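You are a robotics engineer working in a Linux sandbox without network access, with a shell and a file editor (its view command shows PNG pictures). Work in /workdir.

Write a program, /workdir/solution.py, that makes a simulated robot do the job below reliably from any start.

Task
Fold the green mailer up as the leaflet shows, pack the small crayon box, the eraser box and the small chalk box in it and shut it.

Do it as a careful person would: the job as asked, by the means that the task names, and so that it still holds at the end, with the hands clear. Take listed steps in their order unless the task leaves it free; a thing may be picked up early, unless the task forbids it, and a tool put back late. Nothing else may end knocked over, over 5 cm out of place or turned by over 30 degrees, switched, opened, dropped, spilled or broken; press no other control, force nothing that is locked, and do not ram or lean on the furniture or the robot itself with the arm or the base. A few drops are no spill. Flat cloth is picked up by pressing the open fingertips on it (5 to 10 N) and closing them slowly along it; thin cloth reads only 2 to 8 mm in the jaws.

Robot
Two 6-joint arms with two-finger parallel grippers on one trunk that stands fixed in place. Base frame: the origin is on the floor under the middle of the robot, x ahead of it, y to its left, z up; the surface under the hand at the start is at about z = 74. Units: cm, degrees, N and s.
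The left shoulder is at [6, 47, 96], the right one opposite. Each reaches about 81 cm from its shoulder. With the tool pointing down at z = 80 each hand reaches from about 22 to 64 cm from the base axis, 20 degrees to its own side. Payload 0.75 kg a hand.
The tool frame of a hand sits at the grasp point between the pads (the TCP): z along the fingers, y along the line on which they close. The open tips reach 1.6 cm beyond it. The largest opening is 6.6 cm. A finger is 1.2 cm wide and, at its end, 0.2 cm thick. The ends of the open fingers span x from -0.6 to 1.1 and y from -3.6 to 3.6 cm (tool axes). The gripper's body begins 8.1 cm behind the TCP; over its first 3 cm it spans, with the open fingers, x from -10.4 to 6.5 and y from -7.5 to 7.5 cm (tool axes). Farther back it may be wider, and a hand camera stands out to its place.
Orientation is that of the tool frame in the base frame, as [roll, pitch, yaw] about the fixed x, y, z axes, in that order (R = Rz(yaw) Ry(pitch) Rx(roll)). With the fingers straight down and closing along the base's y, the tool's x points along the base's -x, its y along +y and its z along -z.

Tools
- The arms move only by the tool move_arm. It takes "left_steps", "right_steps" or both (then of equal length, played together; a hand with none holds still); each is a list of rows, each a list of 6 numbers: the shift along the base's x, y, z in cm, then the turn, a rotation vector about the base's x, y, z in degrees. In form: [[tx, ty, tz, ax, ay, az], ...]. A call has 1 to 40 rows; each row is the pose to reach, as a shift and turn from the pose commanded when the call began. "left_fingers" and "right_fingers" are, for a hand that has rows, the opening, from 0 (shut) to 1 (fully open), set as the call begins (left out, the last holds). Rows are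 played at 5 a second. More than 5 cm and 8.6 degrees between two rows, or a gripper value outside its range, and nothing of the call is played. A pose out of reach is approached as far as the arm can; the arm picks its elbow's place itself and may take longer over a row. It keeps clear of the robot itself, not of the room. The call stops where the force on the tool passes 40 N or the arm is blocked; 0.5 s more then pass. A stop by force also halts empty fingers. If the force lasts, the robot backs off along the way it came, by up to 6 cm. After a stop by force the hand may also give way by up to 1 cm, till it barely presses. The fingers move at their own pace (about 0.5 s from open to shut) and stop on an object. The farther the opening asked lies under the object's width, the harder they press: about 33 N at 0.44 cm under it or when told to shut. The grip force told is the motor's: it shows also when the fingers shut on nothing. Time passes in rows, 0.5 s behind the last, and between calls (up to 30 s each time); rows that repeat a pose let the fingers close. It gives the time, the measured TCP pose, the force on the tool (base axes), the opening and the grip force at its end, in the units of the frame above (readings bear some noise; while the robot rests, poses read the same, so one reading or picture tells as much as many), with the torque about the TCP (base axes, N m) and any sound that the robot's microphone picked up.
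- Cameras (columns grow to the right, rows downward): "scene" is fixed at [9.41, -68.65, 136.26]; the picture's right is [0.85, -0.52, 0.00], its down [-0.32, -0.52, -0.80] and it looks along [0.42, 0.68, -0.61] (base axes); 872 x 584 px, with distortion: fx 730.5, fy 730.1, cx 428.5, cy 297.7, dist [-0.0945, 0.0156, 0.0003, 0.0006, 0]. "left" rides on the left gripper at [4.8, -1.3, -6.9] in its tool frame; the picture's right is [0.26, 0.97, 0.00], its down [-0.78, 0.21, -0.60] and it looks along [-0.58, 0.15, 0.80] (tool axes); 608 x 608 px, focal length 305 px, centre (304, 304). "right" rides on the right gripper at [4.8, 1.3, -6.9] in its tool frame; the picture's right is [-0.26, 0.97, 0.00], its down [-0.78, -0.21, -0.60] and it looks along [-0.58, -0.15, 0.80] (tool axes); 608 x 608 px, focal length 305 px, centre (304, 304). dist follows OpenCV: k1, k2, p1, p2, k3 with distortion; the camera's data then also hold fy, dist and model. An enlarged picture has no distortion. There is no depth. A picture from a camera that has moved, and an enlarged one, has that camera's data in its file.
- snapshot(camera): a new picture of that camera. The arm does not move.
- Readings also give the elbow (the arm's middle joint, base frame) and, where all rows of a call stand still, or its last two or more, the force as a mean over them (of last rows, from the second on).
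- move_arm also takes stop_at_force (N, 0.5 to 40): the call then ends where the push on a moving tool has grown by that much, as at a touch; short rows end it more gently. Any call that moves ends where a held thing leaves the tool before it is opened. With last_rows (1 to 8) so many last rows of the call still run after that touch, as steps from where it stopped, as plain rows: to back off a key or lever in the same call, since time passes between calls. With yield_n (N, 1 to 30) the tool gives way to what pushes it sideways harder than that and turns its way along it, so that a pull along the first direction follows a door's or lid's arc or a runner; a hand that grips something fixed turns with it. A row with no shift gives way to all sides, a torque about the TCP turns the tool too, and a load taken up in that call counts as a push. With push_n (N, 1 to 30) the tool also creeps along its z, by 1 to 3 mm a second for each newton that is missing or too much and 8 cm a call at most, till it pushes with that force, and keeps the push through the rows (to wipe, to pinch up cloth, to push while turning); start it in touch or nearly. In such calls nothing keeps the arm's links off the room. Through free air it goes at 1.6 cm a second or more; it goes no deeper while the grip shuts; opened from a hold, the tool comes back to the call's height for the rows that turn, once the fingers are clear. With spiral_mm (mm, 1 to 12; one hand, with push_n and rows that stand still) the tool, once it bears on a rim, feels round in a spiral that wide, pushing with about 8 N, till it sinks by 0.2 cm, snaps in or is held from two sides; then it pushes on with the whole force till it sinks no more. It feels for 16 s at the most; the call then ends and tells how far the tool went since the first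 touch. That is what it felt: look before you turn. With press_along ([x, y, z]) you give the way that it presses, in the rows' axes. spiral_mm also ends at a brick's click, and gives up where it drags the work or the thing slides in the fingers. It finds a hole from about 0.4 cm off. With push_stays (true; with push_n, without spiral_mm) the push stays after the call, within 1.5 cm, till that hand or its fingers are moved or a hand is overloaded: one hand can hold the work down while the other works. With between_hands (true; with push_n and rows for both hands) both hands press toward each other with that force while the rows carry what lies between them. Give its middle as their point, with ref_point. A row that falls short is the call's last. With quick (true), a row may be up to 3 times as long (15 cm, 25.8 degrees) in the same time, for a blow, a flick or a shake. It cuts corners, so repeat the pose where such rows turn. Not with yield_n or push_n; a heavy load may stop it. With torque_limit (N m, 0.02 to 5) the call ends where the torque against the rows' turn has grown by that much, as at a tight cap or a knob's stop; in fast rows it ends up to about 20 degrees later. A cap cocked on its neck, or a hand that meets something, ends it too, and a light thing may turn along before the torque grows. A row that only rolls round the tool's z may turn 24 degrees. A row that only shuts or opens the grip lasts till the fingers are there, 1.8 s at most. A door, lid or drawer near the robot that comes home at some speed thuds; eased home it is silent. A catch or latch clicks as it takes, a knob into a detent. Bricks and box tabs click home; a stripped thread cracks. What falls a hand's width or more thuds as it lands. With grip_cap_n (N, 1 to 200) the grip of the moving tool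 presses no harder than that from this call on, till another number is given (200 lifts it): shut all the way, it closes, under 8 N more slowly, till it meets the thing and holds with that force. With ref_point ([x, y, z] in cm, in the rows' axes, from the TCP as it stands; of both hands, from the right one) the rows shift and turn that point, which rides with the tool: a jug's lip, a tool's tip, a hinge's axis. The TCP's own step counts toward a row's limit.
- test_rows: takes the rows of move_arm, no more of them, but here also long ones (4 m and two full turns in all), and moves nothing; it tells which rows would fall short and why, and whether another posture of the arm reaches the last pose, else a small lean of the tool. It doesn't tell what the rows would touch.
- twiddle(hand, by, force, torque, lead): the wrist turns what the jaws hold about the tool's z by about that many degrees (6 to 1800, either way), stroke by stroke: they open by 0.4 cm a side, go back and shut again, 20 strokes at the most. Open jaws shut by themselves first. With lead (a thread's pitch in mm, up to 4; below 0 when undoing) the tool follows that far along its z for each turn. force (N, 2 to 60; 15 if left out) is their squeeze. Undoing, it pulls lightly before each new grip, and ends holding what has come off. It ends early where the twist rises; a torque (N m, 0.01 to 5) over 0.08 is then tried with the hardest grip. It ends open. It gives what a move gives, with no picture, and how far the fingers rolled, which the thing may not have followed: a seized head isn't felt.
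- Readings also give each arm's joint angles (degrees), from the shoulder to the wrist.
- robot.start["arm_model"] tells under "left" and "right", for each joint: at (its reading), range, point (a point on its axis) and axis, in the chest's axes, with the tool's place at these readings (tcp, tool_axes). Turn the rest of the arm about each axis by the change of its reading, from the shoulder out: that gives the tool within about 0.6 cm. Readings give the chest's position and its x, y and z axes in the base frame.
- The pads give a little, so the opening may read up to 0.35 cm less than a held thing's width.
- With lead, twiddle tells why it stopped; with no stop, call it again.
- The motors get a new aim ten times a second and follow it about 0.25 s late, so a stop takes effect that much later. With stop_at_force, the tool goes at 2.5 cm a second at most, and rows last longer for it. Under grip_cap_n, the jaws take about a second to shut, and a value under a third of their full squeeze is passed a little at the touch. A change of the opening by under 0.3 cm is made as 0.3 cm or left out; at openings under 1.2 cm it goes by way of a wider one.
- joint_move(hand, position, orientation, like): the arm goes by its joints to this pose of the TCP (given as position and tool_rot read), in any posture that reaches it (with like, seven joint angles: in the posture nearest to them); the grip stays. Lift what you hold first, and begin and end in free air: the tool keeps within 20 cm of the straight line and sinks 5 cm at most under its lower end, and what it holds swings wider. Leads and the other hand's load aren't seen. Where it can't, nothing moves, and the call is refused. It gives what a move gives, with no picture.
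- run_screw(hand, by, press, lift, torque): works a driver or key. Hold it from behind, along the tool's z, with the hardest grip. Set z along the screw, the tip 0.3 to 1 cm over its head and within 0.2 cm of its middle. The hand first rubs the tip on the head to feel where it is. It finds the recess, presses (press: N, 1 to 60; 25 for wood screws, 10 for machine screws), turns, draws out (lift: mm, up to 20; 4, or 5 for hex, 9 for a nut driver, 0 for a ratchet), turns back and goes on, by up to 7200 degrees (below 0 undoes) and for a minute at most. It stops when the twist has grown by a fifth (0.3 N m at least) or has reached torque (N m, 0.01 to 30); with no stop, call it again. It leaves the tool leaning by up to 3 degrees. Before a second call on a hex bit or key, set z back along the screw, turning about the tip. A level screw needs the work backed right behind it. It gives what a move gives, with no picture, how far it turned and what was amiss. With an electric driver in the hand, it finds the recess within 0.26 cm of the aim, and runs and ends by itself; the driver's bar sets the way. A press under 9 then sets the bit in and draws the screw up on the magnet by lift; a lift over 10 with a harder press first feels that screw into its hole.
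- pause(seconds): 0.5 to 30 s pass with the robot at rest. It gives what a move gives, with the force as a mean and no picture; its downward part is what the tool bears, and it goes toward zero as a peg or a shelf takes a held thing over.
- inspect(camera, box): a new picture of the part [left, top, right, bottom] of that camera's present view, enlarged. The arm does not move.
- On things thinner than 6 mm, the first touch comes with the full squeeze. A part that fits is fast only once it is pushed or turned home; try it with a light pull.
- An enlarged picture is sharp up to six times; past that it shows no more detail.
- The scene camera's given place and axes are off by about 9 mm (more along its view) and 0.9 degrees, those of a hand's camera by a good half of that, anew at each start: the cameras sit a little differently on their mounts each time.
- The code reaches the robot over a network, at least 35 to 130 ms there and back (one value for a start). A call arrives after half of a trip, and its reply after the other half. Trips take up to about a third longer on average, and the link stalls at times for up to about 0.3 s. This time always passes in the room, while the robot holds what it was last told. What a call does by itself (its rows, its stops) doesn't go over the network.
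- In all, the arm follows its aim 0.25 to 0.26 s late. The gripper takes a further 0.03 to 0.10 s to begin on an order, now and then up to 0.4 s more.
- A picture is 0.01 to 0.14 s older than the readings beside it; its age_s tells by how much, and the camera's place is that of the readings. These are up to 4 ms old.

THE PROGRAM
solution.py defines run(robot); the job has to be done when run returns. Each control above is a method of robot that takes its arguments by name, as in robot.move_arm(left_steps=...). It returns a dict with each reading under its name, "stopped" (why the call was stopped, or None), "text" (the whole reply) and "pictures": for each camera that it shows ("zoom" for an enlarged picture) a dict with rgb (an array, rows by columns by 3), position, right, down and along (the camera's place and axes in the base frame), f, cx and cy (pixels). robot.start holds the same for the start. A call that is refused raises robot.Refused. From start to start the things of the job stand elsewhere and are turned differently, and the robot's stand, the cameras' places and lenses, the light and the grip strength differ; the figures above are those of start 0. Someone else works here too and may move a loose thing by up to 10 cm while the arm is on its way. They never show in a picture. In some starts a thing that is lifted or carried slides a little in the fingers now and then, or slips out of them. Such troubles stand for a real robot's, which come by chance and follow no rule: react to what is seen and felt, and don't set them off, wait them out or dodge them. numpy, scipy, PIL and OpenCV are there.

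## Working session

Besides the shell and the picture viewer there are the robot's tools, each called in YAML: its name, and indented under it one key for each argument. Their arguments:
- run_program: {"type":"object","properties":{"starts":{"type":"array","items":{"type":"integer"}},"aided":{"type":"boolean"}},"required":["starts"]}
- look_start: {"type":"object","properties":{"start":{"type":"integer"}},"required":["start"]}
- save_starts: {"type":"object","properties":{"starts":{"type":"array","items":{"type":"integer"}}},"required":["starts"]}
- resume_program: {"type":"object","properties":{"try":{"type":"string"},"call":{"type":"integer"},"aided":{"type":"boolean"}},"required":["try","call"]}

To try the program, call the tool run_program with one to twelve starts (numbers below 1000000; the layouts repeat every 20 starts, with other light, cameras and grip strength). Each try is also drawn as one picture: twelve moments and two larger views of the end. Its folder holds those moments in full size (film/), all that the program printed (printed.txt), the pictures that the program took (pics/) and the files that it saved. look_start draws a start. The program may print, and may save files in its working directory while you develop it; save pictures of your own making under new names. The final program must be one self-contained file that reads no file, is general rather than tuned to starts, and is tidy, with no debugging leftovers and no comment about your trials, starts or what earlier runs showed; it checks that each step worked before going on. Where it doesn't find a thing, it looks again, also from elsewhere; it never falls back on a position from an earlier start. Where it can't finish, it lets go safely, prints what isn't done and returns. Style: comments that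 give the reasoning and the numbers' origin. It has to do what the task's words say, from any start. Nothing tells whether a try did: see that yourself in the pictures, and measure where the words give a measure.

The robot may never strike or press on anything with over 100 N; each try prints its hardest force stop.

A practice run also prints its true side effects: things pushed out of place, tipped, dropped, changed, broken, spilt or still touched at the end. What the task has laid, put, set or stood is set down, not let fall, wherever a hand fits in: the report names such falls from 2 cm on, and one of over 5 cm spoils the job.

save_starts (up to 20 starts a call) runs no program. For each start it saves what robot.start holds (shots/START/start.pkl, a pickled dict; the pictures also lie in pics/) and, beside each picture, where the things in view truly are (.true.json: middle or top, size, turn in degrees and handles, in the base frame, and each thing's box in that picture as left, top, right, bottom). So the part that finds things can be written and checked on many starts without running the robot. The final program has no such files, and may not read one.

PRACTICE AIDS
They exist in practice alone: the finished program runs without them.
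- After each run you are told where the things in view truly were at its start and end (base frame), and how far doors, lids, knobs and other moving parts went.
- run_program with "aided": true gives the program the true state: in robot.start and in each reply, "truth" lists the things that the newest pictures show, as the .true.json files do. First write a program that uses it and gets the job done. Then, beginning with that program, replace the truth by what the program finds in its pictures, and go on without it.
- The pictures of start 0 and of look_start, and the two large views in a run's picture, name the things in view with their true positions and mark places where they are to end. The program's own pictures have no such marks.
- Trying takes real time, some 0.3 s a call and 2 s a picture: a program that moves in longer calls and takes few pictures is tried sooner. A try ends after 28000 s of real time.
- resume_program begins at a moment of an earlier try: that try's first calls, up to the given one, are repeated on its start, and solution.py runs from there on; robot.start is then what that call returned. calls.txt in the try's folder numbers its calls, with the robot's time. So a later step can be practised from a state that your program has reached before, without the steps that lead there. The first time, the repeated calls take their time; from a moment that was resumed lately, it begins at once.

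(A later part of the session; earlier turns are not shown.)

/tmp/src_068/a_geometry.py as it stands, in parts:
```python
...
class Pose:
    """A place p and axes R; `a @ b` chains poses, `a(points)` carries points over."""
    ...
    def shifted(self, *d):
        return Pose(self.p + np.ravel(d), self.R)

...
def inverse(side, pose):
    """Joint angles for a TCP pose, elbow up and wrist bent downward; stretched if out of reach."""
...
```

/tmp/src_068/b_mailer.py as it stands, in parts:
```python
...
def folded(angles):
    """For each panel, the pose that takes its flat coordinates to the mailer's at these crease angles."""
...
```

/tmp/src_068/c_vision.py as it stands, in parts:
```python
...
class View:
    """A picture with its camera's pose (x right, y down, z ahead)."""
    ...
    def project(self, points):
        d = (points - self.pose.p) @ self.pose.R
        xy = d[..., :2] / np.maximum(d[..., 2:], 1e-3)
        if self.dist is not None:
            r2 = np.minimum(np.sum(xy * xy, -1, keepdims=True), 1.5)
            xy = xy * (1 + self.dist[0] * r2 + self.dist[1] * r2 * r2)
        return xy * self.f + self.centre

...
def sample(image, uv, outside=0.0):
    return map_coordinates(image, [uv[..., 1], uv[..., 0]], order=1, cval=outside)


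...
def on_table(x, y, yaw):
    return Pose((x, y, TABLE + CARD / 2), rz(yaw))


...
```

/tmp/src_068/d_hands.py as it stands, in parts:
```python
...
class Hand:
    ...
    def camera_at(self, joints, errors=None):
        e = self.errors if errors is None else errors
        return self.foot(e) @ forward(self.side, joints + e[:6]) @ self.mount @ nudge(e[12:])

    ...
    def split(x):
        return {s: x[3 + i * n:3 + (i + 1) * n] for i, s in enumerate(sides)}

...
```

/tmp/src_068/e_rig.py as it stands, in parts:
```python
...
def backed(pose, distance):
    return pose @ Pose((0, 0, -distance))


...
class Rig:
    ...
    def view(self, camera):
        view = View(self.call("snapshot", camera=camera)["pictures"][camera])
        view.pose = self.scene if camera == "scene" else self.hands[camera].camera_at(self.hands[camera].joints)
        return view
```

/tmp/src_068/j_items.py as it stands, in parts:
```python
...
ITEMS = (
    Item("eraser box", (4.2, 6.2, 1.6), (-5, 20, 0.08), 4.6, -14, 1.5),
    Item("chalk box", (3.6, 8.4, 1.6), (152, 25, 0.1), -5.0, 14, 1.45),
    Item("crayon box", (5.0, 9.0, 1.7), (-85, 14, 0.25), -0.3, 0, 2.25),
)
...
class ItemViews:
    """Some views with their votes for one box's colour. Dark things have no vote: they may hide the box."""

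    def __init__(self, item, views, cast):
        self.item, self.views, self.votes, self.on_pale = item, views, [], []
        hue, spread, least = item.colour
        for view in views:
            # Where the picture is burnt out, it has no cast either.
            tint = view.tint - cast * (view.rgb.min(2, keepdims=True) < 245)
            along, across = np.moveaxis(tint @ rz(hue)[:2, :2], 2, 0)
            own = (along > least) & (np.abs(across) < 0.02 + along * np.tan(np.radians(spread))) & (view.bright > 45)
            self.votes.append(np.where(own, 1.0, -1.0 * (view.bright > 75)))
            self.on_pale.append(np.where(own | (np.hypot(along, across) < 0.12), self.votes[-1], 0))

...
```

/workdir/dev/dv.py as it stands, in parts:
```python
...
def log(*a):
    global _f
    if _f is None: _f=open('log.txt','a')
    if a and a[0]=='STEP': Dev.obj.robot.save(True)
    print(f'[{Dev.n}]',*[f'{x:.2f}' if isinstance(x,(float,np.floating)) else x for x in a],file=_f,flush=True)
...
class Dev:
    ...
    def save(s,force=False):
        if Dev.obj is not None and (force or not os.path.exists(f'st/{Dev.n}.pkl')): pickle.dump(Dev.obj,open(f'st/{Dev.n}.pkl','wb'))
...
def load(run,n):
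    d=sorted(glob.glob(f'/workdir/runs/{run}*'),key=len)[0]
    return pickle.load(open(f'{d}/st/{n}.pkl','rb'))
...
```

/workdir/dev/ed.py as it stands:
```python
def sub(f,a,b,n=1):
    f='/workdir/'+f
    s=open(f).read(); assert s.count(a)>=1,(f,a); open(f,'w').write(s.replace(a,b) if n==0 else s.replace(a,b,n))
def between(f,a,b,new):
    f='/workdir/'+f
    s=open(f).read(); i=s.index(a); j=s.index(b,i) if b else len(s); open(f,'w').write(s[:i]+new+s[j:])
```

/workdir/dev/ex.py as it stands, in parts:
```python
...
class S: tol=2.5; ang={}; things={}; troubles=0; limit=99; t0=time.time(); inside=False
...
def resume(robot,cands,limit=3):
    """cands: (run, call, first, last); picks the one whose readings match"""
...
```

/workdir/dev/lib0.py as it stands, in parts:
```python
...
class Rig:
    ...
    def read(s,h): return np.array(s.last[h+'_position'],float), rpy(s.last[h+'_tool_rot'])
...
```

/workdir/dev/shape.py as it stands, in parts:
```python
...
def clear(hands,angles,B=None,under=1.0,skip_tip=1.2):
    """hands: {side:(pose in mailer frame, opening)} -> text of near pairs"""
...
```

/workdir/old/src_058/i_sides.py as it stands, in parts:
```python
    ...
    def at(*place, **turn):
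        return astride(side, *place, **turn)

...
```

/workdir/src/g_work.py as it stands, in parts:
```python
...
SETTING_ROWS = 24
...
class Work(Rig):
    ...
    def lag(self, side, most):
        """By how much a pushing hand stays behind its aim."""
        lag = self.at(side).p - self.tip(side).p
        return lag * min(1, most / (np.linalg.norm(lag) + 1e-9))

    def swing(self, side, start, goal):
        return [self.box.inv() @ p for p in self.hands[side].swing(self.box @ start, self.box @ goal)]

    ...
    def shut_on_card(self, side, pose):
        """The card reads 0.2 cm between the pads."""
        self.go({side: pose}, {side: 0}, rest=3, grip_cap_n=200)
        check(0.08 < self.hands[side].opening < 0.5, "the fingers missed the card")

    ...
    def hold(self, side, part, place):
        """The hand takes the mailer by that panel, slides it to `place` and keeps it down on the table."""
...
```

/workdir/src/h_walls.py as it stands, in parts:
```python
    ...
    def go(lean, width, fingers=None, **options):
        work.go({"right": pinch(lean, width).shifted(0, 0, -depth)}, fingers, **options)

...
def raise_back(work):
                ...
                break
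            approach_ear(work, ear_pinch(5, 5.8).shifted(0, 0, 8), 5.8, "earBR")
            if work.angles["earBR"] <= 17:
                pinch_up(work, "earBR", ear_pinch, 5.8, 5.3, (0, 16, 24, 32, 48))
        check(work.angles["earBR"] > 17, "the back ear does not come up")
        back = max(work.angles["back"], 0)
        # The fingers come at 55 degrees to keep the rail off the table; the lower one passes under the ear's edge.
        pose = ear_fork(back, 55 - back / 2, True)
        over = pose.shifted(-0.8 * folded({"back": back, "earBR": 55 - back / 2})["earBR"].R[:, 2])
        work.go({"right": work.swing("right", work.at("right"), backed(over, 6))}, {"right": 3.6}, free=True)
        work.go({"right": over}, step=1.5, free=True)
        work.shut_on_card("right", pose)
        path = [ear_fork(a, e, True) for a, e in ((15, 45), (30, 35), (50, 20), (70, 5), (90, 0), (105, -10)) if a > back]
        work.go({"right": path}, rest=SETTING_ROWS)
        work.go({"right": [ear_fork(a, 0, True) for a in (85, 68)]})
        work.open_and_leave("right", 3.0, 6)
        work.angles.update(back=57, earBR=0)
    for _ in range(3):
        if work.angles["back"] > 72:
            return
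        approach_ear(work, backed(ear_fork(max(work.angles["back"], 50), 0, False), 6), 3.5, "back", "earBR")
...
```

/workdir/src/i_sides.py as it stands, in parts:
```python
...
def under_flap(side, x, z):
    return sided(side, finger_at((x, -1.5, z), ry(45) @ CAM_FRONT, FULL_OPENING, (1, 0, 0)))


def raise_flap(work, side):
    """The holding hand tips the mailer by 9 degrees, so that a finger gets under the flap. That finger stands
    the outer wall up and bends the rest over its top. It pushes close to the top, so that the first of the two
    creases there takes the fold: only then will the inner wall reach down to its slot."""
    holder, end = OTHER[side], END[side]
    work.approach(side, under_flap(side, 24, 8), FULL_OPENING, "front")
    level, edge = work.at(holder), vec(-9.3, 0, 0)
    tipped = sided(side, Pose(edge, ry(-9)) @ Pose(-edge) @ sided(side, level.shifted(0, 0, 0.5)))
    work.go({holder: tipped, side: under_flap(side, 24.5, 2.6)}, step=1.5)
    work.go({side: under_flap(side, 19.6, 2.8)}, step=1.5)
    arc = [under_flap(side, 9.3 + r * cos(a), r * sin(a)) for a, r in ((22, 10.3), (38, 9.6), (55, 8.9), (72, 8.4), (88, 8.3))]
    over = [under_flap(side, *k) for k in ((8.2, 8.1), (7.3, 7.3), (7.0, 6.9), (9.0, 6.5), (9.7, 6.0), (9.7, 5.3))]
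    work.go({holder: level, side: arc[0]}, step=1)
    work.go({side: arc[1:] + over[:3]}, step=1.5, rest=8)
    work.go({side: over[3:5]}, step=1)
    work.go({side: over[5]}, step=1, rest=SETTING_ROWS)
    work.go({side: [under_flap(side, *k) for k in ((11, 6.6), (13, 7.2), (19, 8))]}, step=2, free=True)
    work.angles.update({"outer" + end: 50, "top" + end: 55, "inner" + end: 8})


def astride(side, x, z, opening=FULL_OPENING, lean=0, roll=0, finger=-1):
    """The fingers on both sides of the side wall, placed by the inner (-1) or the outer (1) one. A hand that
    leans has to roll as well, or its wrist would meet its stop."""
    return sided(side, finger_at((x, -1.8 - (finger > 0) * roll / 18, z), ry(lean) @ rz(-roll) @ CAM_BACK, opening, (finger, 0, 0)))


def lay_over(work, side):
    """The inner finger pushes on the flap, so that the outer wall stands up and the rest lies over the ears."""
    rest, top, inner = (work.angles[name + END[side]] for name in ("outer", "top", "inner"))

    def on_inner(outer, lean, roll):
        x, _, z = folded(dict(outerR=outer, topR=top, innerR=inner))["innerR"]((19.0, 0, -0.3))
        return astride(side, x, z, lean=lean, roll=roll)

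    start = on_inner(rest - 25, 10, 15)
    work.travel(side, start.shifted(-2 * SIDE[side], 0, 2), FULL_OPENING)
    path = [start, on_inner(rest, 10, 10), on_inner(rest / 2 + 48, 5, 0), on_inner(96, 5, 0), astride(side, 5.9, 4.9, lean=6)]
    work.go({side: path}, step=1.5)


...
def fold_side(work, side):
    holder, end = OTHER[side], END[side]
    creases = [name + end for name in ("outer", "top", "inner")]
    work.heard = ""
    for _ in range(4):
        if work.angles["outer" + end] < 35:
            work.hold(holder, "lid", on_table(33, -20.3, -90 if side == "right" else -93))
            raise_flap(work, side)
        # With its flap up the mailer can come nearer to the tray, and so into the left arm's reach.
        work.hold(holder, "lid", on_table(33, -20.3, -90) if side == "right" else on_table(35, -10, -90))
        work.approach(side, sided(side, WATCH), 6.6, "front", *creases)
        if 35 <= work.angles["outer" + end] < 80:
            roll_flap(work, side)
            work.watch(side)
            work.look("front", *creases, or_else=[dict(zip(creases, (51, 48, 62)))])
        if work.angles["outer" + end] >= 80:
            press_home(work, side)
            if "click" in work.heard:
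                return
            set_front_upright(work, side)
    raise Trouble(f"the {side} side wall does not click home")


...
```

```bash
cd /workdir; for s in 1 3 7 9 11 12 13 19; do echo -n "$s: "; dev/lg 200 068 $s | sed -n '/STEP 2/,/STEP 3/p' | grep -E "pinch_up:1(09|23)|raise_back:|TROUB|STOPP|shut_on" | sed -E "s/.*earBR': \(([0-9-]+), ([0-9-]+)\).*/L(\1,\2)/; s/.*pinch_up:109.*earBR=([0-9]+).*/p\1/; s/.*pinch_up:109.*/p/; s/.*raise_back:([0-9]+) (r e\[[^]]*\] F\[[^]]*\] w[0-9.]*)?/rb\1/; s/.*shut_on_card.* (w[0-9.]+)/\1/; s/.*STOPPED.*/STOP/" | head -12 | cut -c1-70| tr '\n' ' '; echo; done
```

```text
1: L(0,0) p17 p25 p33 p49 STOP L(20,20) w0.17 earBR=54 mailer(33.0,-17.3,74.2,-69,0) rb195 back=104 earBR=-9 mailer(32.8,-17.5,74.2,-67,0) rb196 back=68 earBR=2 L(2,2) w0.17  
3: L(0,0) p18 p25 p33 p50 STOP L(21,21) w0.2 earBR=54 mailer(34.1,-17.9,74.2,-70,0) rb195 back=104 earBR=-9 mailer(34.1,-18.0,74.2,-67,0) rb196 back=68 earBR=2 mailer(34.1,-18.0,74.4,-67,2) L(2,2) w0.17  
7: L(0,0) p16 p25 p33 p49 L(20,20) w0.2 earBR=54 mailer(34.3,-16.7,74.2,-69,0) rb195 back=104 earBR=-10 rb196 back=68 earBR=0 L(0,0) w0.2  rb207 back=139 earBR=-20 mailer(33.8,-16.6,74.2,-67,1) 
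9: L(0,0) p18 p25 p33 p49 STOP L(22,22) w0.21 earBR=53 mailer(34.6,-18.4,74.2,-70,0) rb195 back=104 earBR=-8 mailer(34.2,-18.6,74.2,-68,0) rb196 back=68 earBR=1 L(2,2) w0.18 mailer(34.4,-18.4,74.2,-70,0) 
11: L(0,0) p17 p25 p33 p49 L(24,23) w0.19 earBR=54 rb195 back=104 earBR=-8 mailer(34.5,-18.3,74.2,-65,1) rb196 back=68 earBR=1 mailer(34.7,-18.1,74.2,-67,0) L(1,1) w0.19  rb207 back=140 earBR=-21 
12: w0.19 front=88 L(0,0) p L(0,0) L(0,0) p17 p25 p33 p49 L(22,20) w0.22 earBR=52 mailer(33.4,-19.4,74.2,-67,0) rb195 back=104 earBR=-9 mailer(33.3,-19.7,74.2,-65,0) 
13: L(0,0) p18 p25 p33 p50 STOP L(20,20) w0.17 earBR=54 mailer(34.8,-17.3,74.2,-71,0) rb195 back=104 earBR=-7 mailer(34.3,-17.7,74.2,-67,1) rb196 back=68 earBR=3 L(4,3) w0.17  
19: L(-1,0) p17 p25 p33 p50 STOP L(21,22) w0.19 earBR=54 mailer(34.3,-17.8,74.2,-62,0) rb195 back=103 earBR=-8 mailer(34.0,-18.3,74.2,-59,1) rb196 back=68 earBR=2 [197] TROUBLE the hands keep being stopped on their way [211] TROUBLE a pose is out of reach 
```

```bash
cd /workdir; cat > /tmp/e.py <<'E'
from ed import *
f='src/h_walls.py'
between(f,'''        over = pose.shifted(-0.8''','''        work.shut_on_card("right", pose)
        path = ''','''        under = pose.shifted(-0.8 * folded({"back": back, "earBR": 55 - back / 2})["earBR"].R[:, 2])
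        beyond = under.shifted(1.3, 0, 0.1)
        work.go({"right": work.swing("right", work.at("right"), backed(beyond, 6))}, {"right": 3.6}, free=True)
        work.go({"right": [beyond, under]}, step=1.5, free=True)
''')
f='src/i_sides.py'
between(f,'    over = [under_flap','    work.angles.update({"outer" + end: 50','''    over = [under_flap(side, 9.3 - 2.7 * sin(a), 5.84 + 2.7 * cos(a)) for a in (25, 50, 75, 96)]
    work.go({holder: level, side: arc[0]}, step=1)
    work.go({side: arc[1:] + over}, step=1.5)
    work.go({side: over[-1].shifted(work.lag(side, 0.5) * (1, 0, 1))}, rest=SETTING_ROWS)
    work.go({side: [under_flap(side, *k) for k in ((7.4, 7.7), (9.3, 8.4), (13, 7.5), (19, 8))]}, step=2.5, free=True)
''')
sub(f,'start = on_inner(rest - 25, 10, 15)','start = on_inner(rest - 25, 8, 24)')
sub(f,'on_inner(rest, 10, 10)','on_inner(rest, 8, 15)')
E
dev/py /tmp/e.py; cat > /tmp/t.py <<'E'
from shape import *
from ex import *
def Q(side,B,p): return inverse(side,B@p@NOMINAL_TIP.inv())
for side,B in (('right',on_table(33,-20.3,-90)),('right',on_table(34,-21.3,-86)),('left',on_table(35,-10,-90))):
  for (rest,top,inner) in ((47,25,1),(50,55,8),(50,70,10)):
    def on_inner(outer, lean, roll):
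        x, _, z = folded(dict(outerR=outer, topR=top, innerR=inner))["innerR"]((19.0, 0, -0.3))
        return astride(side, x, z, lean=lean, roll=roll)
    s=on_inner(rest-25,8,24); s0=s.shifted(-2*SIDE[side],0,2)
    P=[Pose((-SIDE[side]*21,-1.8,11),s.R),s0,s,on_inner(rest,8,15),on_inner(rest/2+48,5,0)]
    print(side,*[Q(side,B,p)[5].round() for p in P], [clear({side:(p,6.6)},dict(back=90,front=84)) for p in P])
  x,_,z=folded(dict(outerR=51))["outerR"]((15.14,0,0))
  P=[astride(side,*k,lean=20,roll=27,finger=1) for k in ((21,11),(x+.7,z+3.3),(x+.7,z-.7),(10.6,4.6))]+[astride(side,9.4,4.6,3.9,14,14,finger=1),astride(side,15,10,.85,10,20)]
  print(' curled',*[Q(side,B,p)[5].round() for p in P], [clear({side:(p,w)},dict(back=90,front=84)) for p,w in zip(P,(6.6,6.6,6.6,6.6,3.9,3))])
E
dev/py /tmp/t.py; ls runs/072_start1/st/234.pkl
```

```text
right -157.0 -163.0 -161.0 -161.0 -162.0 ['', '', '', '', '']
right -157.0 -156.0 -154.0 -154.0 -157.0 ['', '', '', '', '']
right -157.0 -154.0 -151.0 -152.0 -156.0 ['', '', '', '', '']
 curled -168.0 -158.0 -167.0 -159.0 -157.0 -153.0 ['', '', '', '', '', '']
right -163.0 -170.0 -167.0 -168.0 -170.0 ['', '', '', '', '']
right -163.0 -163.0 -161.0 -162.0 -165.0 ['', '', '', '', '']
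right -163.0 -161.0 -158.0 -160.0 -164.0 ['', '', '', '', '']
 curled -173.0 -164.0 -171.0 -164.0 -164.0 -160.0 ['', '', '', '', '', '']
left -108.0 -110.0 -108.0 -114.0 -125.0 ['', '', '', '', '']
left -108.0 -107.0 -105.0 -112.0 -123.0 ['', '', '', '', '']
left -108.0 -106.0 -104.0 -111.0 -123.0 ['', '', '', '', '']
 curled -115.0 -107.0 -110.0 -105.0 -112.0 -109.0 ['', '', '', '', '', '']
runs/072_start1/st/234.pkl
```

```bash
cd /workdir; cat > /tmp/e.py <<'E'
from ed import *
f='src/i_sides.py'
sub(f,'work.hold(holder, "lid", on_table(33, -20.3, -90 if side == "right" else -93))','work.hold(holder, "lid", on_table(33, -20.3, -93))')
sub(f,'on_table(33, -20.3, -90) if side == "right" else on_table(35, -10, -90)','on_table(33, -20.3, -93) if side == "right" else on_table(35, -10, -90)')
E
dev/py /tmp/e.py; cat > solution.py <<'E'
import sys; sys.path.insert(0,'/workdir/dev')
from ex import *
def run(robot):
    S.tol=1.5
    resume(robot,[('072_start1',220,5,6),('068_start19',158,2,4)],limit=0)
E
ls runs/072_start1/st/220.pkl
```

```text
runs/072_start1/st/220.pkl
```

resume_program:
  try: "072_start1"
  call: 220
  aided: true

```text
start 1: the program ran to its end; ended at 603 s after 77 calls; force stops 0; side effects: kit mailer lid is still touched; picture: runs/073_start1/film.png
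truly, at the start (base frame, cm): green mailer middle [39.0, -4.9, 74.1], turned -78.0 degrees; small crayon box middle [35.2, 31.2, 75.2], turned 69.0 degrees; green mailer inside top [39.3, -4.9, 74.3], turned -78.0 degrees; eraser box middle [43.1, 27.6, 75.2], turned 69.0 degrees; small chalk box middle [50.4, 24.3, 75.2], turned 69.0 degrees; green mailer front wall middle [31.1, -6.7, 74.1], turned to 0.0 degrees (shut 90.0, open 0.0); green mailer left front ear middle [28.8, 4.3, 74.1], turned to -0.0 degrees (shut 90.0, open 0.0); green mailer right front ear middle [33.7, -17.6, 74.1], turned to -0.0 degrees (shut 90.0, open 0.0); green mailer left outer wall middle [36.3, 7.0, 74.1], turned to -0.0 degrees (shut 90.0, open 0.0); green mailer left wall top middle [35.6, 10.2, 74.1], turned to -0.0 degrees (shut 90.0, open 0.0); supply tray middle [43.1, 27.6, 74.5], turned 66.0 degrees; green mailer right outer wall middle [41.6, -16.9, 74.1], turned to -0.0 degrees (shut 90.0, open 0.0); green mailer back wall middle [46.8, -3.2, 74.1], turned to -0.0 degrees (shut 90.0, open 0.0); green mailer left inner wall middle [34.9, 13.3, 74.1], turned to -0.0 degrees (shut 90.0, open 0.0); green mailer right wall top middle [42.3, -20.1, 74.1], turned to -0.0 degrees (shut 90.0, open 0.0); green mailer left back ear middle [44.2, 7.7, 74.1], turned to 0.0 degrees (shut 90.0, open 0.0)
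truly, at the end (base frame, cm): green mailer middle [34.8, -10.1, 74.1], turned -91.0 degrees; small crayon box middle [35.2, 31.2, 75.2], turned 69.0 degrees; eraser box middle [43.1, 27.6, 75.2], turned 69.0 degrees; small chalk box middle [50.4, 24.3, 75.2], turned 69.0 degrees; green mailer right lid wing middle [39.6, -20.5, 85.0], turned to 0.3 degrees (shut 90.0, open 0.0); green mailer left wall top middle [35.1, -1.1, 79.9], turned to 94.2 degrees (shut 90.0, open 0.0); green mailer left lid wing middle [40.1, 0.1, 85.0], turned to 0.1 degrees (shut 90.0, open 0.0); green mailer right wall top middle [34.6, -19.1, 79.9], turned to 93.6 degrees (shut 90.0, open 0.0); green mailer left outer wall middle [35.1, -0.7, 77.1], turned to 89.5 degrees (shut 90.0, open 0.0); green mailer left inner wall middle [35.0, -1.4, 77.1], turned to 85.1 degrees (shut 90.0, open 0.0); green mailer left front ear middle [32.1, -1.0, 76.9], turned to 89.4 degrees (shut 90.0, open 0.0); green mailer right back ear middle [37.5, -19.2, 76.9], turned to 89.4 degrees (shut 90.0, open 0.0); green mailer right inner wall middle [34.6, -18.7, 77.1], turned to 85.7 degrees (shut 90.0, open 0.0); green mailer right outer wall middle [34.6, -19.4, 77.1], turned to 89.5 degrees (shut 90.0, open 0.0); green mailer lid middle [39.9, -10.2, 84.9], turned to 1.9 degrees (shut 90.0, open 0.0); green mailer right front ear middle [31.7, -19.0, 76.9], turned to 89.4 degrees (shut 90.0, open 0.0)
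truly, parts that move: green mailer front wall turns from 90 (shut) to 0 (open) degrees: 0 at the start, 0 to 89.3 on the way, 89.3 at the end; green mailer left front ear turns from 90 (shut) to 0 (open) degrees: -0 at the start, -0 to 90.1 on the way, 89.4 at the end; green mailer right front ear turns from 90 (shut) to 0 (open) degrees: -0 at the start, -1 to 152.2 on the way, 89.4 at the end; green mailer left outer wall turns from 90 (shut) to 0 (open) degrees: -0 at the start, -0 to 90.5 on the way, 89.5 at the end; green mailer left wall top turns from 90 (shut) to 0 (open) degrees: -0 at the start, -0 to 99.5 on the way, 94.2 at the end; green mailer right outer wall turns from 90 (shut) to 0 (open) degrees: -0 at the start, -0 to 90.5 on the way, 89.5 at the end; green mailer back wall turns from 90 (shut) to 0 (open) degrees: -0 at the start, -0 to 89.8 on the way, 89.5 at the end; green mailer left inner wall turns from 90 (shut) to 0 (open) degrees: -0 at the start, -0.1 to 110.2 on the way, 85.1 at the end
```

```bash
cd /workdir; dev/lg 200 | grep -v "LOOK\|shut_on\|hold:\|let_go" | sed -E 's/ mailer\([^)]*\)//' | head -80
```

```text
073_start1
[220] RESUME ('072_start1', 220, 5, 6) 0.04
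[220] STEP 5 roll the right side wall
[222] open_and_leave:108 l e[0 0 0] F[8 3 -2] w3.46 front=84
[224] watch:103 earBR=77
[236] raise_flap:57 l e[0.1 0.2 0.4] F[5 3 -2] w0.17 | r e[0 0 0] F[-1 -1 2] w6.61 outerL=8
[237] raise_flap:58 r e[0 0 0] F[2 2 -3] w6.61 back=88
[238] raise_flap:61 l e[0.2 0.3 0.8] F[-6 -4 6] w0.17 | r e[0 0.1 -0.1] F[1 2 -4] w6.61 outerR=15 topR=8 innerR=7
[239] raise_flap:62 r e[-0.2 0.1 0.2] F[1 0 5] w6.58 earBR=90 outerR=90 topR=87 innerR=10
[240] raise_flap:63 r e[-0.2 0.1 0.3] F[-1 1 5] w6.54 outerR=88 topR=94
[241] raise_flap:64 outerL=1 outerR=48 topR=53 innerR=2
[246] lay_over:85 r e[-0.3 0 0.2] F[-2 -1 6] w6.61 earFR=91 earBR=88 outerR=81 topR=83 innerR=26
[247] roll_flap:131 r e[0 0 0.1] F[3 -2 4] w3.95 earFR=90 outerR=90 topR=95 innerR=47
[248] roll_flap:132 r e[0.1 0.1 0.1] F[4 -3 3] w2.76 innerR=62
[249] clamp:104 r e[-0.2 0.2 0.2] F[-2 0 5] w0.88 topR=69 innerR=111
[250] NOTE heard: click
[250] draw_down:116 r e[-0.2 0.2 0.4] F[-1 -1 12] w0.91 front=86 topR=80 innerR=100
[251] roll_flap:135 r e[0 0 -0.1] F[-2 2 -3] w3.11 front=88
[252] roll_flap:136
[257] press_home:146 r e[-0.2 0.1 0.5] F[8 -7 18] w0.0 earBR=90 topR=94 innerR=85
[258] press_home:147 back=89
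[258] STEP 6 roll the left side wall
[259] open_and_leave:108 l e[-0.1 0.1 0] F[-5 -4 2] w3.46 lid=1
[272] raise_flap:57 r e[0 0.1 -0.1] F[-2 -2 2] w0.17 | l e[0 0.1 0.1] F[0 0 1] w6.58
[273] raise_flap:58 l e[0.1 0.1 0.1] F[-4 -3 1] w6.58 
[274] raise_flap:61 r e[0.1 0.2 0.3] F[2 0 2] w0.17 | l e[-0.1 0 -0.3] F[-1 0 -4] w6.61 outerL=15 topL=9 innerL=8
[275] raise_flap:62 l e[0.2 0.3 0.8] F[-4 -1 4] w6.58 lid=4 earFL=90 earBL=90 outerL=90 topL=77
[276] raise_flap:63 l e[0.1 0.2 0.7] F[1 1 4] w6.54 outerL=88 topL=93
[277] raise_flap:64 topL=52 innerL=2
[282] lay_over:83 topL=52
[283] lay_over:85 l e[0.1 0.1 0.4] F[-1 0 5] w6.58 outerL=80 topL=90 innerL=18
[284] roll_flap:131 l e[0.1 0.3 0.4] F[-6 -2 4] w3.92 earFL=90 outerL=90 topL=100 innerL=42
[285] roll_flap:132 l e[0 0.4 0.3] F[-7 -4 4] w2.76 innerL=59
[286] clamp:104 l e[-0.1 0.5 0.8] F[-1 0 4] w0.88 topL=70 innerL=110
[287] NOTE heard: click
[287] draw_down:116 l e[-0.1 0.6 0.9] F[-5 -2 11] w0.94 lid=2 topL=81 innerL=100
[288] roll_flap:135 l e[0 0.1 0] F[1 0 -2] w3.15 
[294] press_home:146 l e[0.6 0.1 1.2] F[-7 -6 13] w0.0 topL=94 innerL=85
[297] END 255s cpu 6 {'move_arm': array([57 , 227.4]), 'snapshot': array([19 , 21.02]), 'inspect': array([1 , 1.4])}
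```

```bash
cd /workdir; for s in 3 7 9 11 13; do grep -h "inside" runs/068_start$s/log.txt | sed -E 's/array\(//g; s/[()]//g; s/ box//g; s/  +/ /g' | cut -c1-170; done; cat src/l_close.py
```

```text
[341] inside ['eraser', 1463, [2.3, 6.6], 'chalk', 0, 0, 'crayon', 0, 0]
[369] inside ['eraser', 1515, [2.1, 6.5], 'chalk', 1496, [-6.8, -3.3], 'crayon', 0, 0]
[393] look_inside:141 front=90
[395] inside ['eraser', 1380, [2.4, 6.5], 'chalk', 1461, [-6.8, -3.3], 'crayon', 2037, [-2.9, 2.1]]
[309] inside ['eraser', 1279, [2.3, 6.7], 'chalk', 0, 0, 'crayon', 0, 0]
[335] inside ['eraser', 1260, [2.3, 6.8], 'chalk', 1180, [-6.9, -3.2], 'crayon', 0, 0]
[361] inside ['eraser', 1258, [2.46, 6.8 ], 'chalk', 1057, [-6.9, -3.4], 'crayon', 2026, [-3.1, 1.9]]
[411] inside ['eraser', 936, [2.2, 6.6], 'chalk', 0, 0, 'crayon', 0, 0]
[437] inside ['eraser', 1071, [2.3, 6.7], 'chalk', 330, [-4.1, -3.3], 'crayon', 0, 0]
[463] inside ['eraser', 924, [2.6, 6.8], 'chalk', 262, [-3.94, -3.2 ], 'crayon', 1762, [-2.9, 2. ]]
[419] inside ['eraser', 1034, [2.5, 6.9], 'chalk', 0, 0, 'crayon', 0, 0]
[447] inside ['eraser', 957, [2.5, 6.9], 'chalk', 1147, [-7.1, -3.6], 'crayon', 0, 0]
[475] inside ['eraser', 999, [2.6, 6.9], 'chalk', 1141, [-7.1, -3.6], 'crayon', 1633, [-2.8, 2.1]]
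[531] inside ['eraser', 950, [2.6, 7. ], 'chalk', 0, 0, 'crayon', 0, 0]
[557] inside ['eraser', 993, [2.5, 7. ], 'chalk', 704, [-6.6, -3.2], 'crayon', 0, 0]
[585] inside ['eraser', 921, [2.8, 7. ], 'chalk', 706, [-6.6, -3.2], 'crayon', 1700, [-2.9, 2.1]]
from k_pack import *

# ----------------------------------------------------------------------------------------------
# Wings, tuck and lid
# ----------------------------------------------------------------------------------------------

# Here the left arm reaches round its wing, and at CLOSING the right one.
LEFT_WING, CLOSING = on_table(34, -10, -102), on_table(33, -11, -76)

# (wing's angle, hand's turn) on the way of a wing, and of the last push, which goes further if need be.
WING_PATH = ((-25, 20), (0, 18), (35, 8), (65, -2), (95, -12), (125, -24))


def lid_part(name, lid, **angles):
    return folded({"back": 90, "lid": lid, **angles})[name]


def wing_push(side, angle, yaw):
    point = lid_part("wingR", 0, wingR=angle)((8.26 + 3.9, 16.66, -0.35))
    return sided(side, Pose(point, rz(yaw) @ ry(42) @ CAM_RIGHT))


def fold_wing(work, side):
    """The other hand keeps the lid upright by its tuck, and shut fingers push the wing round. Under 87 degrees
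    it would land on the side wall and over 100 on the boxes; the pictures give 3 degrees too much."""
    wing, push = "wing" + END[side], 150
    for _ in range(4):
        work.hold(OTHER[side], "tuck", LEFT_WING if side == "left" else CLOSING)
        work.approach(side, sided(side, WATCH), FULL_OPENING, wing)
        angle = work.angles[wing]
        if angle > 91 or push >= 175 and angle > 85:
            return
        if angle > 70:
            push = min(175, push + (96 - angle) / 0.6)
        path = [wing_push(side, *k) for k in WING_PATH if k[0] > angle - 50] + [wing_push(side, push, 26 - 0.39 * push)]
        work.go({side: work.route(side, backed(path[0], 5)) + path[:1]}, {side: 0}, free=True)
        for pose in path[1:]:
            work.go({side: pose.shifted(work.lag(side, 1.2))}, step=1.5)
        work.go({side: path[-1].shifted(work.lag(side, 1.2))}, rest=SETTING_ROWS)
        clear = wing_push(side, 70, -5)
        work.go({side: [path[-2], path[-3], clear, backed(clear, 8)]}, step=1.5, free=True)
        work.angles[wing] = 93
    raise Trouble(f"the {side} wing does not stay in")


def backstop(y):
    return sided("left", Pose((2.5, y, 3.2), rz(42) @ ry(57) @ CAM_FRONT))


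def set_backstop(work):
    """The left fingers stand behind the back wall, or bending the tuck and the lid would push the mailer away."""
    if not near(work.at("left"), backstop(5.75), 0.7, 5):
        work.go({"left": work.route("left", backstop(8).shifted(-8, 0, 0)) + [backstop(7)]}, {"left": 0}, free=True)
        work.go({"left": backstop(5.75)}, step=1)


def clear_backstop(work):
    work.go({"left": [backstop(7.5), backstop(8.5).shifted(-8, 0, 1), Pose((-21, 4, 12), backstop(0).R)]}, step=2, free=True)


def fold_tuck(work):
    """The hand rolls the tuck to 108 degrees, as far as the wings let it; it springs back to 57."""
    for _ in range(3):
        if work.angles["tuck"] > 40:
            return
        work.hold("right", "tuck", CLOSING)
        work.approach("left", sided("left", WATCH), FULL_OPENING)
        set_backstop(work)
        rolled = [grip("right", "tuck", dict(back=90, tuck=a)) for a in (20, 45, 70, 90, 108)]
        work.go({"right": [pose.shifted(0, 0, -0.3) for pose in rolled]}, step=2, rest=SETTING_ROWS)
        work.go({"right": rolled[3:1:-1]}, step=2)
        work.open_and_leave("right", 2.0, 9)
        work.angles["tuck"] = 57
        work.look("tuck", hands=("right",))
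    check(work.angles["tuck"] > 40, "the tuck does not stay bent")


CAGE = 4.3

# (lid's angle, tuck's angle, hand's pitch): the tuck is bent far enough to pass inside of the front wall.
CAGE_PATH = ((5, 105, -12), (18, 110, -6), (33, 111, 4), (48, 111, 16), (62, 110, 28))


def cage(lid, tuck, pitch):
    """One fingertip lies on the tuck and the other, CAGE from it, on the lid: so the hand sets both angles."""
    top, flap = lid_part("lid", lid), lid_part("tuck", lid, tuck=tuck)
    corner, across = top((-1, 20.93, 0)), rx(pitch) @ (0, CAGE, 0)
    on_top, on_flap = corner - top.R[:, 2] * CARD / 2, corner - flap.R[:, 2] * CARD / 2
    down_flap, _ = np.linalg.solve(np.c_[flap.R[1:, 1], top.R[1:, 1]], (on_top - on_flap - across)[1:])
    return Pose(on_flap + min(down_flap, 4.1) * flap.R[:, 1] + across / 2, rx(pitch) @ CAM_RIGHT)


def lid_press(lid, pitch, opening):
    """The same hand, placed by the fingertip that lies on the lid."""
    return finger_at(lid_part("lid", lid)((-1, 17.16, -CARD / 2)), rx(pitch) @ CAM_RIGHT, opening, (0, 1, 0))


def come_from_above(work, goal, opening):
    start = work.at("right")
    start = start.shifted(0, 0, max(0, 23 - start.p[2]))
    work.go({"right": [start] + work.swing("right", start, goal.shifted(0, 0, 4)) + [goal]}, {"right": opening}, free=True)


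def swing_lid_down(work):
    lid, tuck = work.angles["lid"], work.angles["tuck"]
    set_backstop(work)
    if lid < 65:
        path = [cage(lid, t, max(-12, lid + t / 2 - 88)) for t in (tuck - 15, tuck + 10, max(tuck + 15, 90))]
        come_from_above(work, path[0], CAGE)
        # The wings enter between 24 and 43 degrees; one that lands on a side wall holds the hand back.
        work.go({"right": path[1:] + [cage(*k) for k in CAGE_PATH[:3] if k[0] > lid + 3]}, step=1)
        if np.linalg.norm(work.lag("right", 2)) > 1.1:
            work.go({"right": [cage(*k) for k in CAGE_PATH[1::-1]] + path[::-1] + [path[0].shifted(0, 0, 6)]}, step=2, free=True)
            return clear_backstop(work)
        work.go({"right": [cage(*k) for k in CAGE_PATH[3:] if k[0] > lid + 3] + [lid_press(72, 24, CAGE)]}, step=1)
    else:
        come_from_above(work, lid_press(55, 9, 4.8), 4.8)
    # From 72 degrees on the front wall keeps the tuck in, and the finger that did so can leave.
    work.go({"right": [lid_press(*k, 4.8) for k in ((80, 9), (88, -5), (91, -15))]}, {"right": 4.8}, step=1)
    # The tuck's edge meets the bottom 3 degrees beyond level, so the lid can't be pressed in too far.
    work.go({"right": work.at("right").shifted(0, 0, -0.2 - work.hands["right"].depth(10))}, step=0.5, rest=10)
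    work.go({"right": [work.at("right").shifted(0, 0, z) for z in (1.5, 9)]}, step=1.5, free=True)
    work.angles.update(lid=90, tuck=91)
    clear_backstop(work)


def shut_lid(work):
    for _ in range(3):
        if work.angles["lid"] < 86:
            swing_lid_down(work)
        work.watch(*SIDE)
        work.call("pause", seconds=5)
        work.look("lid", or_else=[dict(lid=40, tuck=70), dict(lid=5, tuck=57)])
        if work.angles["lid"] >= 86:
            return
        if work.angles["lid"] < 25:
            work.angles["tuck"] = 60
            for side in SIDE:
                fold_wing(work, side)
            fold_tuck(work)
    raise Trouble("the lid does not stay shut")
```

```bash
cd /workdir; ls runs/068_start9/pics | awk -F_ '$1>455 && $1<468' | tr '\n' ' '; ls runs/068_start13/pics | awk -F_ '$1>578 && $1<588' | tr '\n' ' '; grep -n "class View" -A42 src/c_vision.py
```

```text
460_left.json 460_left.png 581_left.json 581_left.png 10:class View:
11-    """A picture with its camera's pose (x right, y down, z ahead)."""
12-
13-    def __init__(self, picture):
14-        u, _, v = np.linalg.svd(np.array([picture["right"], picture["down"], picture["along"]], float).T)
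15-        self.pose = Pose(picture["position"], u @ v)
16-        self.f = vec(picture["f"], picture.get("fy", picture["f"]))
17-        self.centre = vec(picture["cx"], picture["cy"]) - 0.5
18-        self.dist = picture.get("dist")
19-        self.rgb = np.asarray(picture["rgb"])
20-        # The tint is the log ratio of red and of blue to green; the 12 grey levels keep the grain of
21-        # dark parts out of it. `green` is about 0.4 on the card and about 0 on the table in any light.
22-        soft = cv2.GaussianBlur(self.rgb.astype(np.float32), (0, 0), 0.7)
23-        self.tint = np.log((soft[..., ::2] + 12) / (soft[..., 1:2] + 12))
24-        self.green = -self.tint.max(2)
25-        self.bright = soft.max(2)
26-        # Against the light the card is nearly black, yet still green when pooled with its dark neighbours.
27-        dark = (self.bright < 24).astype(np.float32)[..., None]
28-        pooled = cv2.GaussianBlur(np.dstack([self.rgb * dark, dark]), (0, 0), 2.5)
29-        red, green, blue = np.moveaxis(pooled[..., :3] + pooled[..., 3:] + 1e-6, 2, 0)
30-        self.green = np.where(dark[..., 0], np.maximum(self.green, np.log(green / np.maximum(red, blue)) - 0.1), self.green)
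31-        self.not_green = self.rgb[..., ::2].mean(2, dtype=np.float32)
32-        # +1 on card, -1 where there is surely none, 0 on dark things: the robot may hide card there.
33-        self.vote = np.where(self.green > 0.2, 1, np.where((self.green < 0.1) & (self.bright > 90), -1, 0)).astype(np.float32)
34-        self.coarse = cv2.resize(self.vote, None, fx=1 / SHRINK, fy=1 / SHRINK, interpolation=cv2.INTER_AREA)
35-
36-    def depth(self, points):
37-        return (points - self.pose.p) @ self.pose.R[:, 2]
38-
39-    def project(self, points):
40-        d = (points - self.pose.p) @ self.pose.R
41-        xy = d[..., :2] / np.maximum(d[..., 2:], 1e-3)
42-        if self.dist is not None:
43-            r2 = np.minimum(np.sum(xy * xy, -1, keepdims=True), 1.5)
44-            xy = xy * (1 + self.dist[0] * r2 + self.dist[1] * r2 * r2)
45-        return xy * self.f + self.centre
46-
47-    def shows(self, points, rim=4):
48-        uv = self.project(points)
49-        size = vec(*self.rgb.shape[1::-1])
50-        return (self.depth(points) > 2) & np.all((uv > rim) & (uv < size - 1 - rim), -1)
51-
52-
```

```bash
cd /workdir; python3 - <<'E'
from PIL import Image
import numpy as np
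a=[np.array(Image.open(f).convert('RGB')) for f in ('runs/068_start9/pics/460_left.png','runs/068_start13/pics/581_left.png')]
g=[(255*(x/255.)**0.5).astype('uint8') for x in a]
Image.fromarray(np.vstack([np.hstack([x[100:480] for x in a]),np.hstack([x[100:480] for x in g])])).save('pics/m.png')
E
```

```text
(no output)
```

View /workdir/pics/m.png

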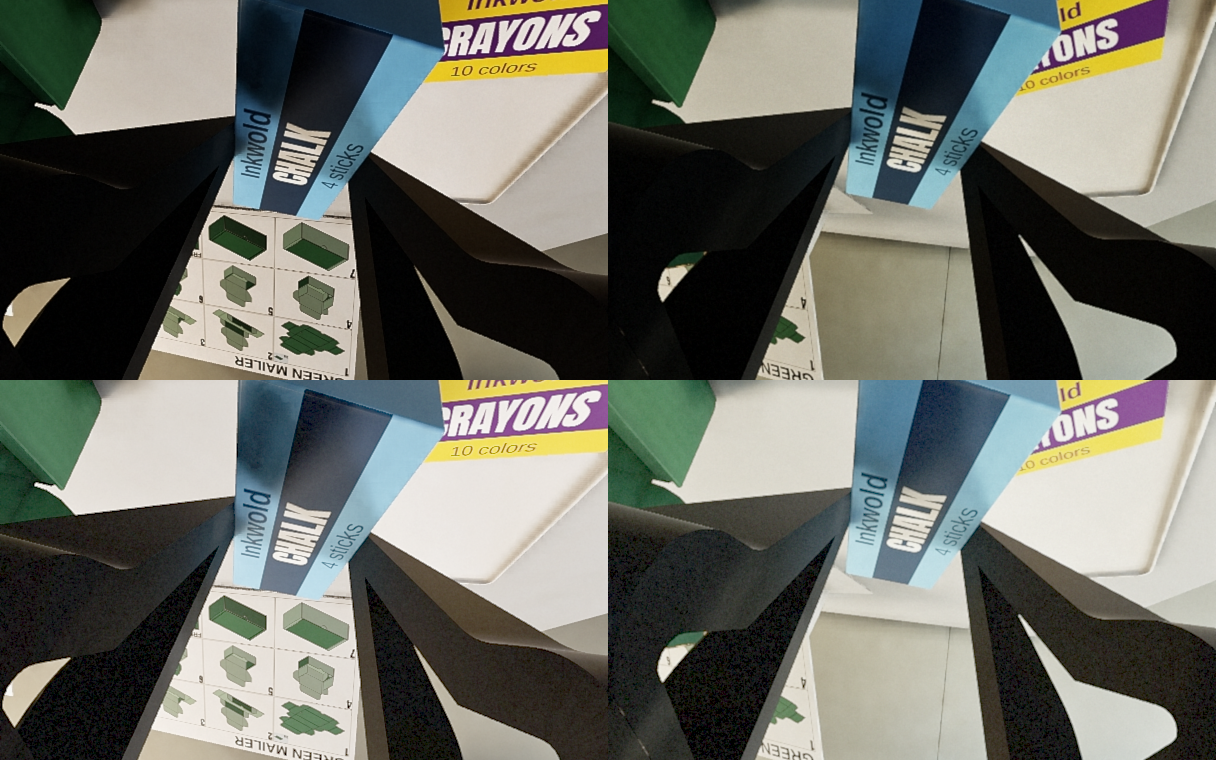

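```bash
cd /workdir; grep -n "def pic\|def picture\|def load_view\|def views_of" -A8 dev/*.py | head -30; sed -n 1,14p dev/lk.py
```

```text
dev/lk.py:5:def picture(d,cam,k):
dev/lk.py-6-    """k-th picture taken (by call number)"""
dev/lk.py-7-    names=sorted(glob.glob(f'{d}/pics/*_{cam}.png'),key=lambda s:int(os.path.basename(s).split('_')[0]))
dev/lk.py-8-    return names
dev/lk.py-9-def load_look(d,n):
dev/lk.py-10-    L=pickle.load(open(f'{d}/looks/{n}.pkl','rb'))
dev/lk.py-11-    calls=[l.split() for l in open(f'{d}/texts.txt') if l.startswith('--- ')]
dev/lk.py-12-    snaps=[int(c[1]) for c in calls if c[2] in('snapshot','inspect')]
dev/lk.py-13-    files=sorted([f for f in glob.glob(f'{d}/pics/*.png') if not os.path.basename(f).startswith('000_')],key=lambda s:int(os.path.basename(s).split('_')[0]))[-len(snaps):]
"""replay a look: lk.py run start n -> overlay; green=found, red=against"""
from ex import *
import json
from PIL import Image
def picture(d,cam,k):
    """k-th picture taken (by call number)"""
    names=sorted(glob.glob(f'{d}/pics/*_{cam}.png'),key=lambda s:int(os.path.basename(s).split('_')[0]))
    return names
def load_look(d,n):
    L=pickle.load(open(f'{d}/looks/{n}.pkl','rb'))
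    calls=[l.split() for l in open(f'{d}/texts.txt') if l.startswith('--- ')]
    snaps=[int(c[1]) for c in calls if c[2] in('snapshot','inspect')]
    files=sorted([f for f in glob.glob(f'{d}/pics/*.png') if not os.path.basename(f).startswith('000_')],key=lambda s:int(os.path.basename(s).split('_')[0]))[-len(snaps):]
    views=[]
```

```bash
cd /workdir; cat >> dev/lk.py <<'E'
E
cat > dev/pic.py <<'E'
import glob,os
def pic(d,call):
    """file of the last picture taken at or before this call"""
    calls=[l.split() for l in open(f'{d}/texts.txt') if l.startswith('--- ')]
    snaps=[int(c[1]) for c in calls if c[2] in('snapshot','inspect')]
    files=sorted([f for f in glob.glob(f'{d}/pics/*.png') if not os.path.basename(f).startswith('000_')],key=lambda s:int(os.path.basename(s).split('_')[0]))[-len(snaps):]
    return [f for s,f in zip(snaps,files) if s<=call][-1]
if __name__=='__main__':
    import sys
    for a in sys.argv[2:]: print(pic(sys.argv[1],int(a)))
E
python3 - <<'E'
import sys; sys.path.insert(0,'dev')
from pic import pic
from PIL import Image
import numpy as np
fs=[pic('runs/068_start9',463),pic('runs/068_start13',585)]; print(fs)
a=[np.array(Image.open(f).convert('RGB')) for f in fs]
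g=[(255*(x/255.)**0.5).astype('uint8') for x in a]
Image.fromarray(np.vstack([np.hstack([x[0:330] for x in a]),np.hstack([x[0:330] for x in g])])).save('pics/m.png')
E
```

```text
['runs/068_start9/pics/496_left.png', 'runs/068_start13/pics/618_left.png']
```

View /workdir/pics/m.png

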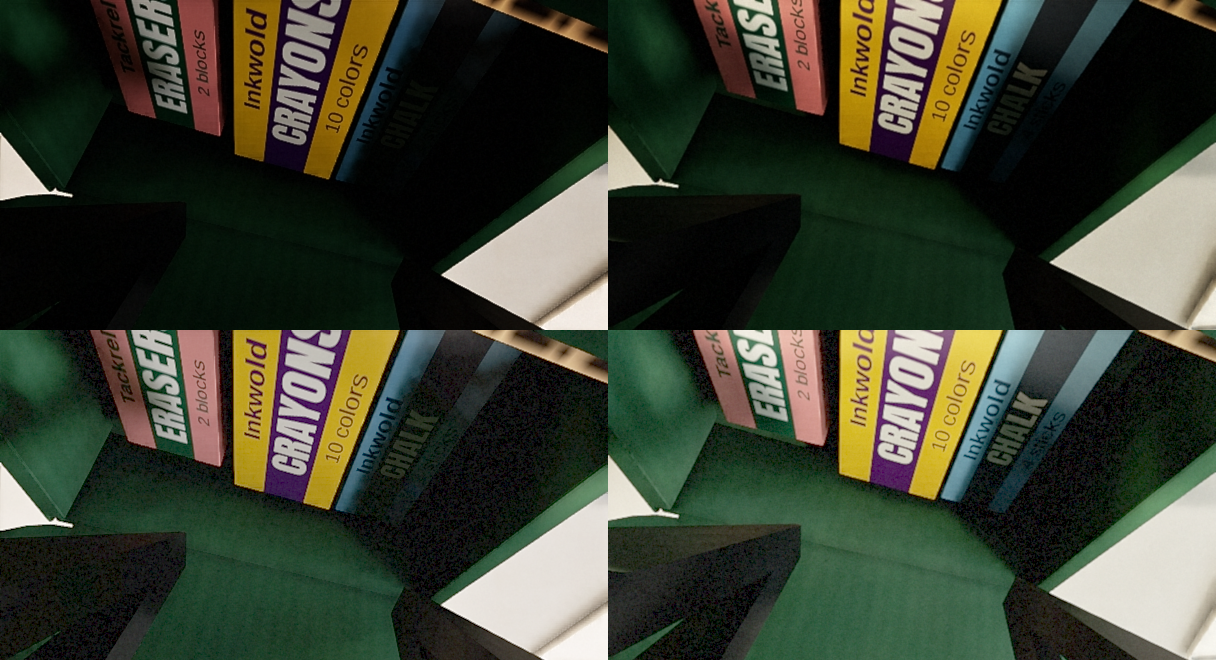

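```bash
cd /workdir; cat > /tmp/e.py <<'E'
from ed import *
f='src/j_items.py'
sub(f,'def __init__(self, item, views, cast):','def __init__(self, item, views, cast, darkest=45):')
sub(f,'& (view.bright > 45)','& (view.bright > darkest)')
E
dev/py /tmp/e.py; cat > /tmp/t.py <<'E'
from ex import *
from pic import pic
import json,re
from PIL import Image
for s in (3,7,9,11,13):
    d=f'/workdir/runs/068_start{s}'
    for n in [int(m) for m in re.findall(r'\[(\d+)\] inside',open(d+'/log.txt').read())]:
        f=pic(d,n); w=load(f'068_start{s}',n-1)
        p=json.load(open(f[:-4]+'.json')); p['rgb']=np.array(Image.open(f).convert('RGB')); view=View(p); view.pose=w.hands['left'].camera_at(w.hands['left'].joints)
        grid = np.moveaxis(np.mgrid[-8.4:8.45:0.1, -5:5.05:0.1, 1.75:2][..., 0], 0, -1); out=[]
        for dk in (45,24,14):
            shown = {item: sample(ItemViews(item, [view], w.cast, dk).votes[0], view.project(w.box(grid))) > 0.5 for item in ITEMS}
            t={item: grid[binary_opening(mask, np.ones((3, 3)))] for item, mask in shown.items()}
            out.append(' '.join(f"{len(v)}{np.percentile(v[:,0],(1,99)).round(1) if len(v) else ''}" for v in t.values()))
        print(s,' | '.join(out).replace('  ',' '))
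E
dev/py /tmp/t.py
```

```text
3 1463[2.3 6.6] 0 0 | 1478[2.3 6.6] 0 0 | 1498[2.3 6.7] 0 0
3 1515[2.1 6.5] 1496[-6.8 -3.3] 0 | 1529[2.1 6.5] 2205[-6.9 -3.3] 0 | 1529[2.1 6.5] 2371[-6.9 -3.3] 0
3 1380[2.4 6.5] 1461[-6.8 -3.3] 2037[-2.9 2.1] | 1402[2.3 6.5] 2121[-6.9 -3.3] 2056[-2.9 2.1] | 1458[2.3 6.5] 2300[-6.9 -3.3] 2063[-2.9 2.1]
7 1279[2.3 6.7] 0 0 | 1313[2.3 6.8] 0 0 | 1326[2.3 6.8] 0 0
7 1260[2.3 6.8] 1180[-6.9 -3.2] 0 | 1264[2.3 6.8] 1799[-6.9 -3.2] 0 | 1280[2.3 6.8] 2028[-6.9 -3.2] 0
7 1258[2.5 6.8] 1057[-6.9 -3.4] 2026[-3.1 1.9] | 1304[2.4 6.8] 1745[-7. -3.4] 2074[-3.1 2. ] | 1356[2.3 6.8] 1903[-7. -3.4] 2083[-3.1 2. ]
9 936[2.2 6.6] 0 0 | 1157[2.2 6.7] 0 0 | 1217[2.2 6.7] 0 0
9 1071[2.3 6.7] 330[-4.1 -3.3] 0 | 1216[2.3 6.7] 474[-6.2 -3.3] 0 | 1274[2.3 6.8] 603[-6.4 -3.3] 0
9 924[2.6 6.8] 262[-3.9 -3.2] 1762[-2.9 2. ] | 1116[2.6 6.8] 464[-6.1 -3.2] 1766[-2.9 2. ] | 1180[2.6 6.8] 572[-6.3 -3.2] 1766[-2.9 2. ]
11 1034[2.5 6.9] 0 0 | 1037[2.5 6.9] 0 0 | 1037[2.5 6.9] 0 0
11 957[2.5 6.9] 1147[-7.1 -3.6] 0 | 960[2.5 6.9] 1527[-7.1 -3.6] 0 | 960[2.5 6.9] 1897[-7.2 -3.5] 0
11 999[2.6 6.9] 1141[-7.1 -3.6] 1633[-2.8 2.1] | 1031[2.6 6.9] 1470[-7.1 -3.5] 1650[-2.8 2.1] | 1066[2.6 7. ] 1818[-7.1 -3.5] 1651[-2.8 2.1]
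13 950[2.6 7. ] 0 0 | 963[2.6 7. ] 0 0 | 981[2.6 7. ] 0 0
13 993[2.5 7. ] 704[-6.6 -3.2] 0 | 1027[2.5 7. ] 961[-6.7 -3.2] 0 | 1027[2.5 7. ] 1213[-6.7 -3.2] 0
13 921[2.8 7. ] 706[-6.6 -3.2] 1700[-2.9 2.1] | 961[2.7 7. ] 1065[-6.6 -3.1] 1707[-2.9 2.1] | 997[2.7 7.1] 1281[-6.6 -3.1] 1707[-2.9 2.1]
```

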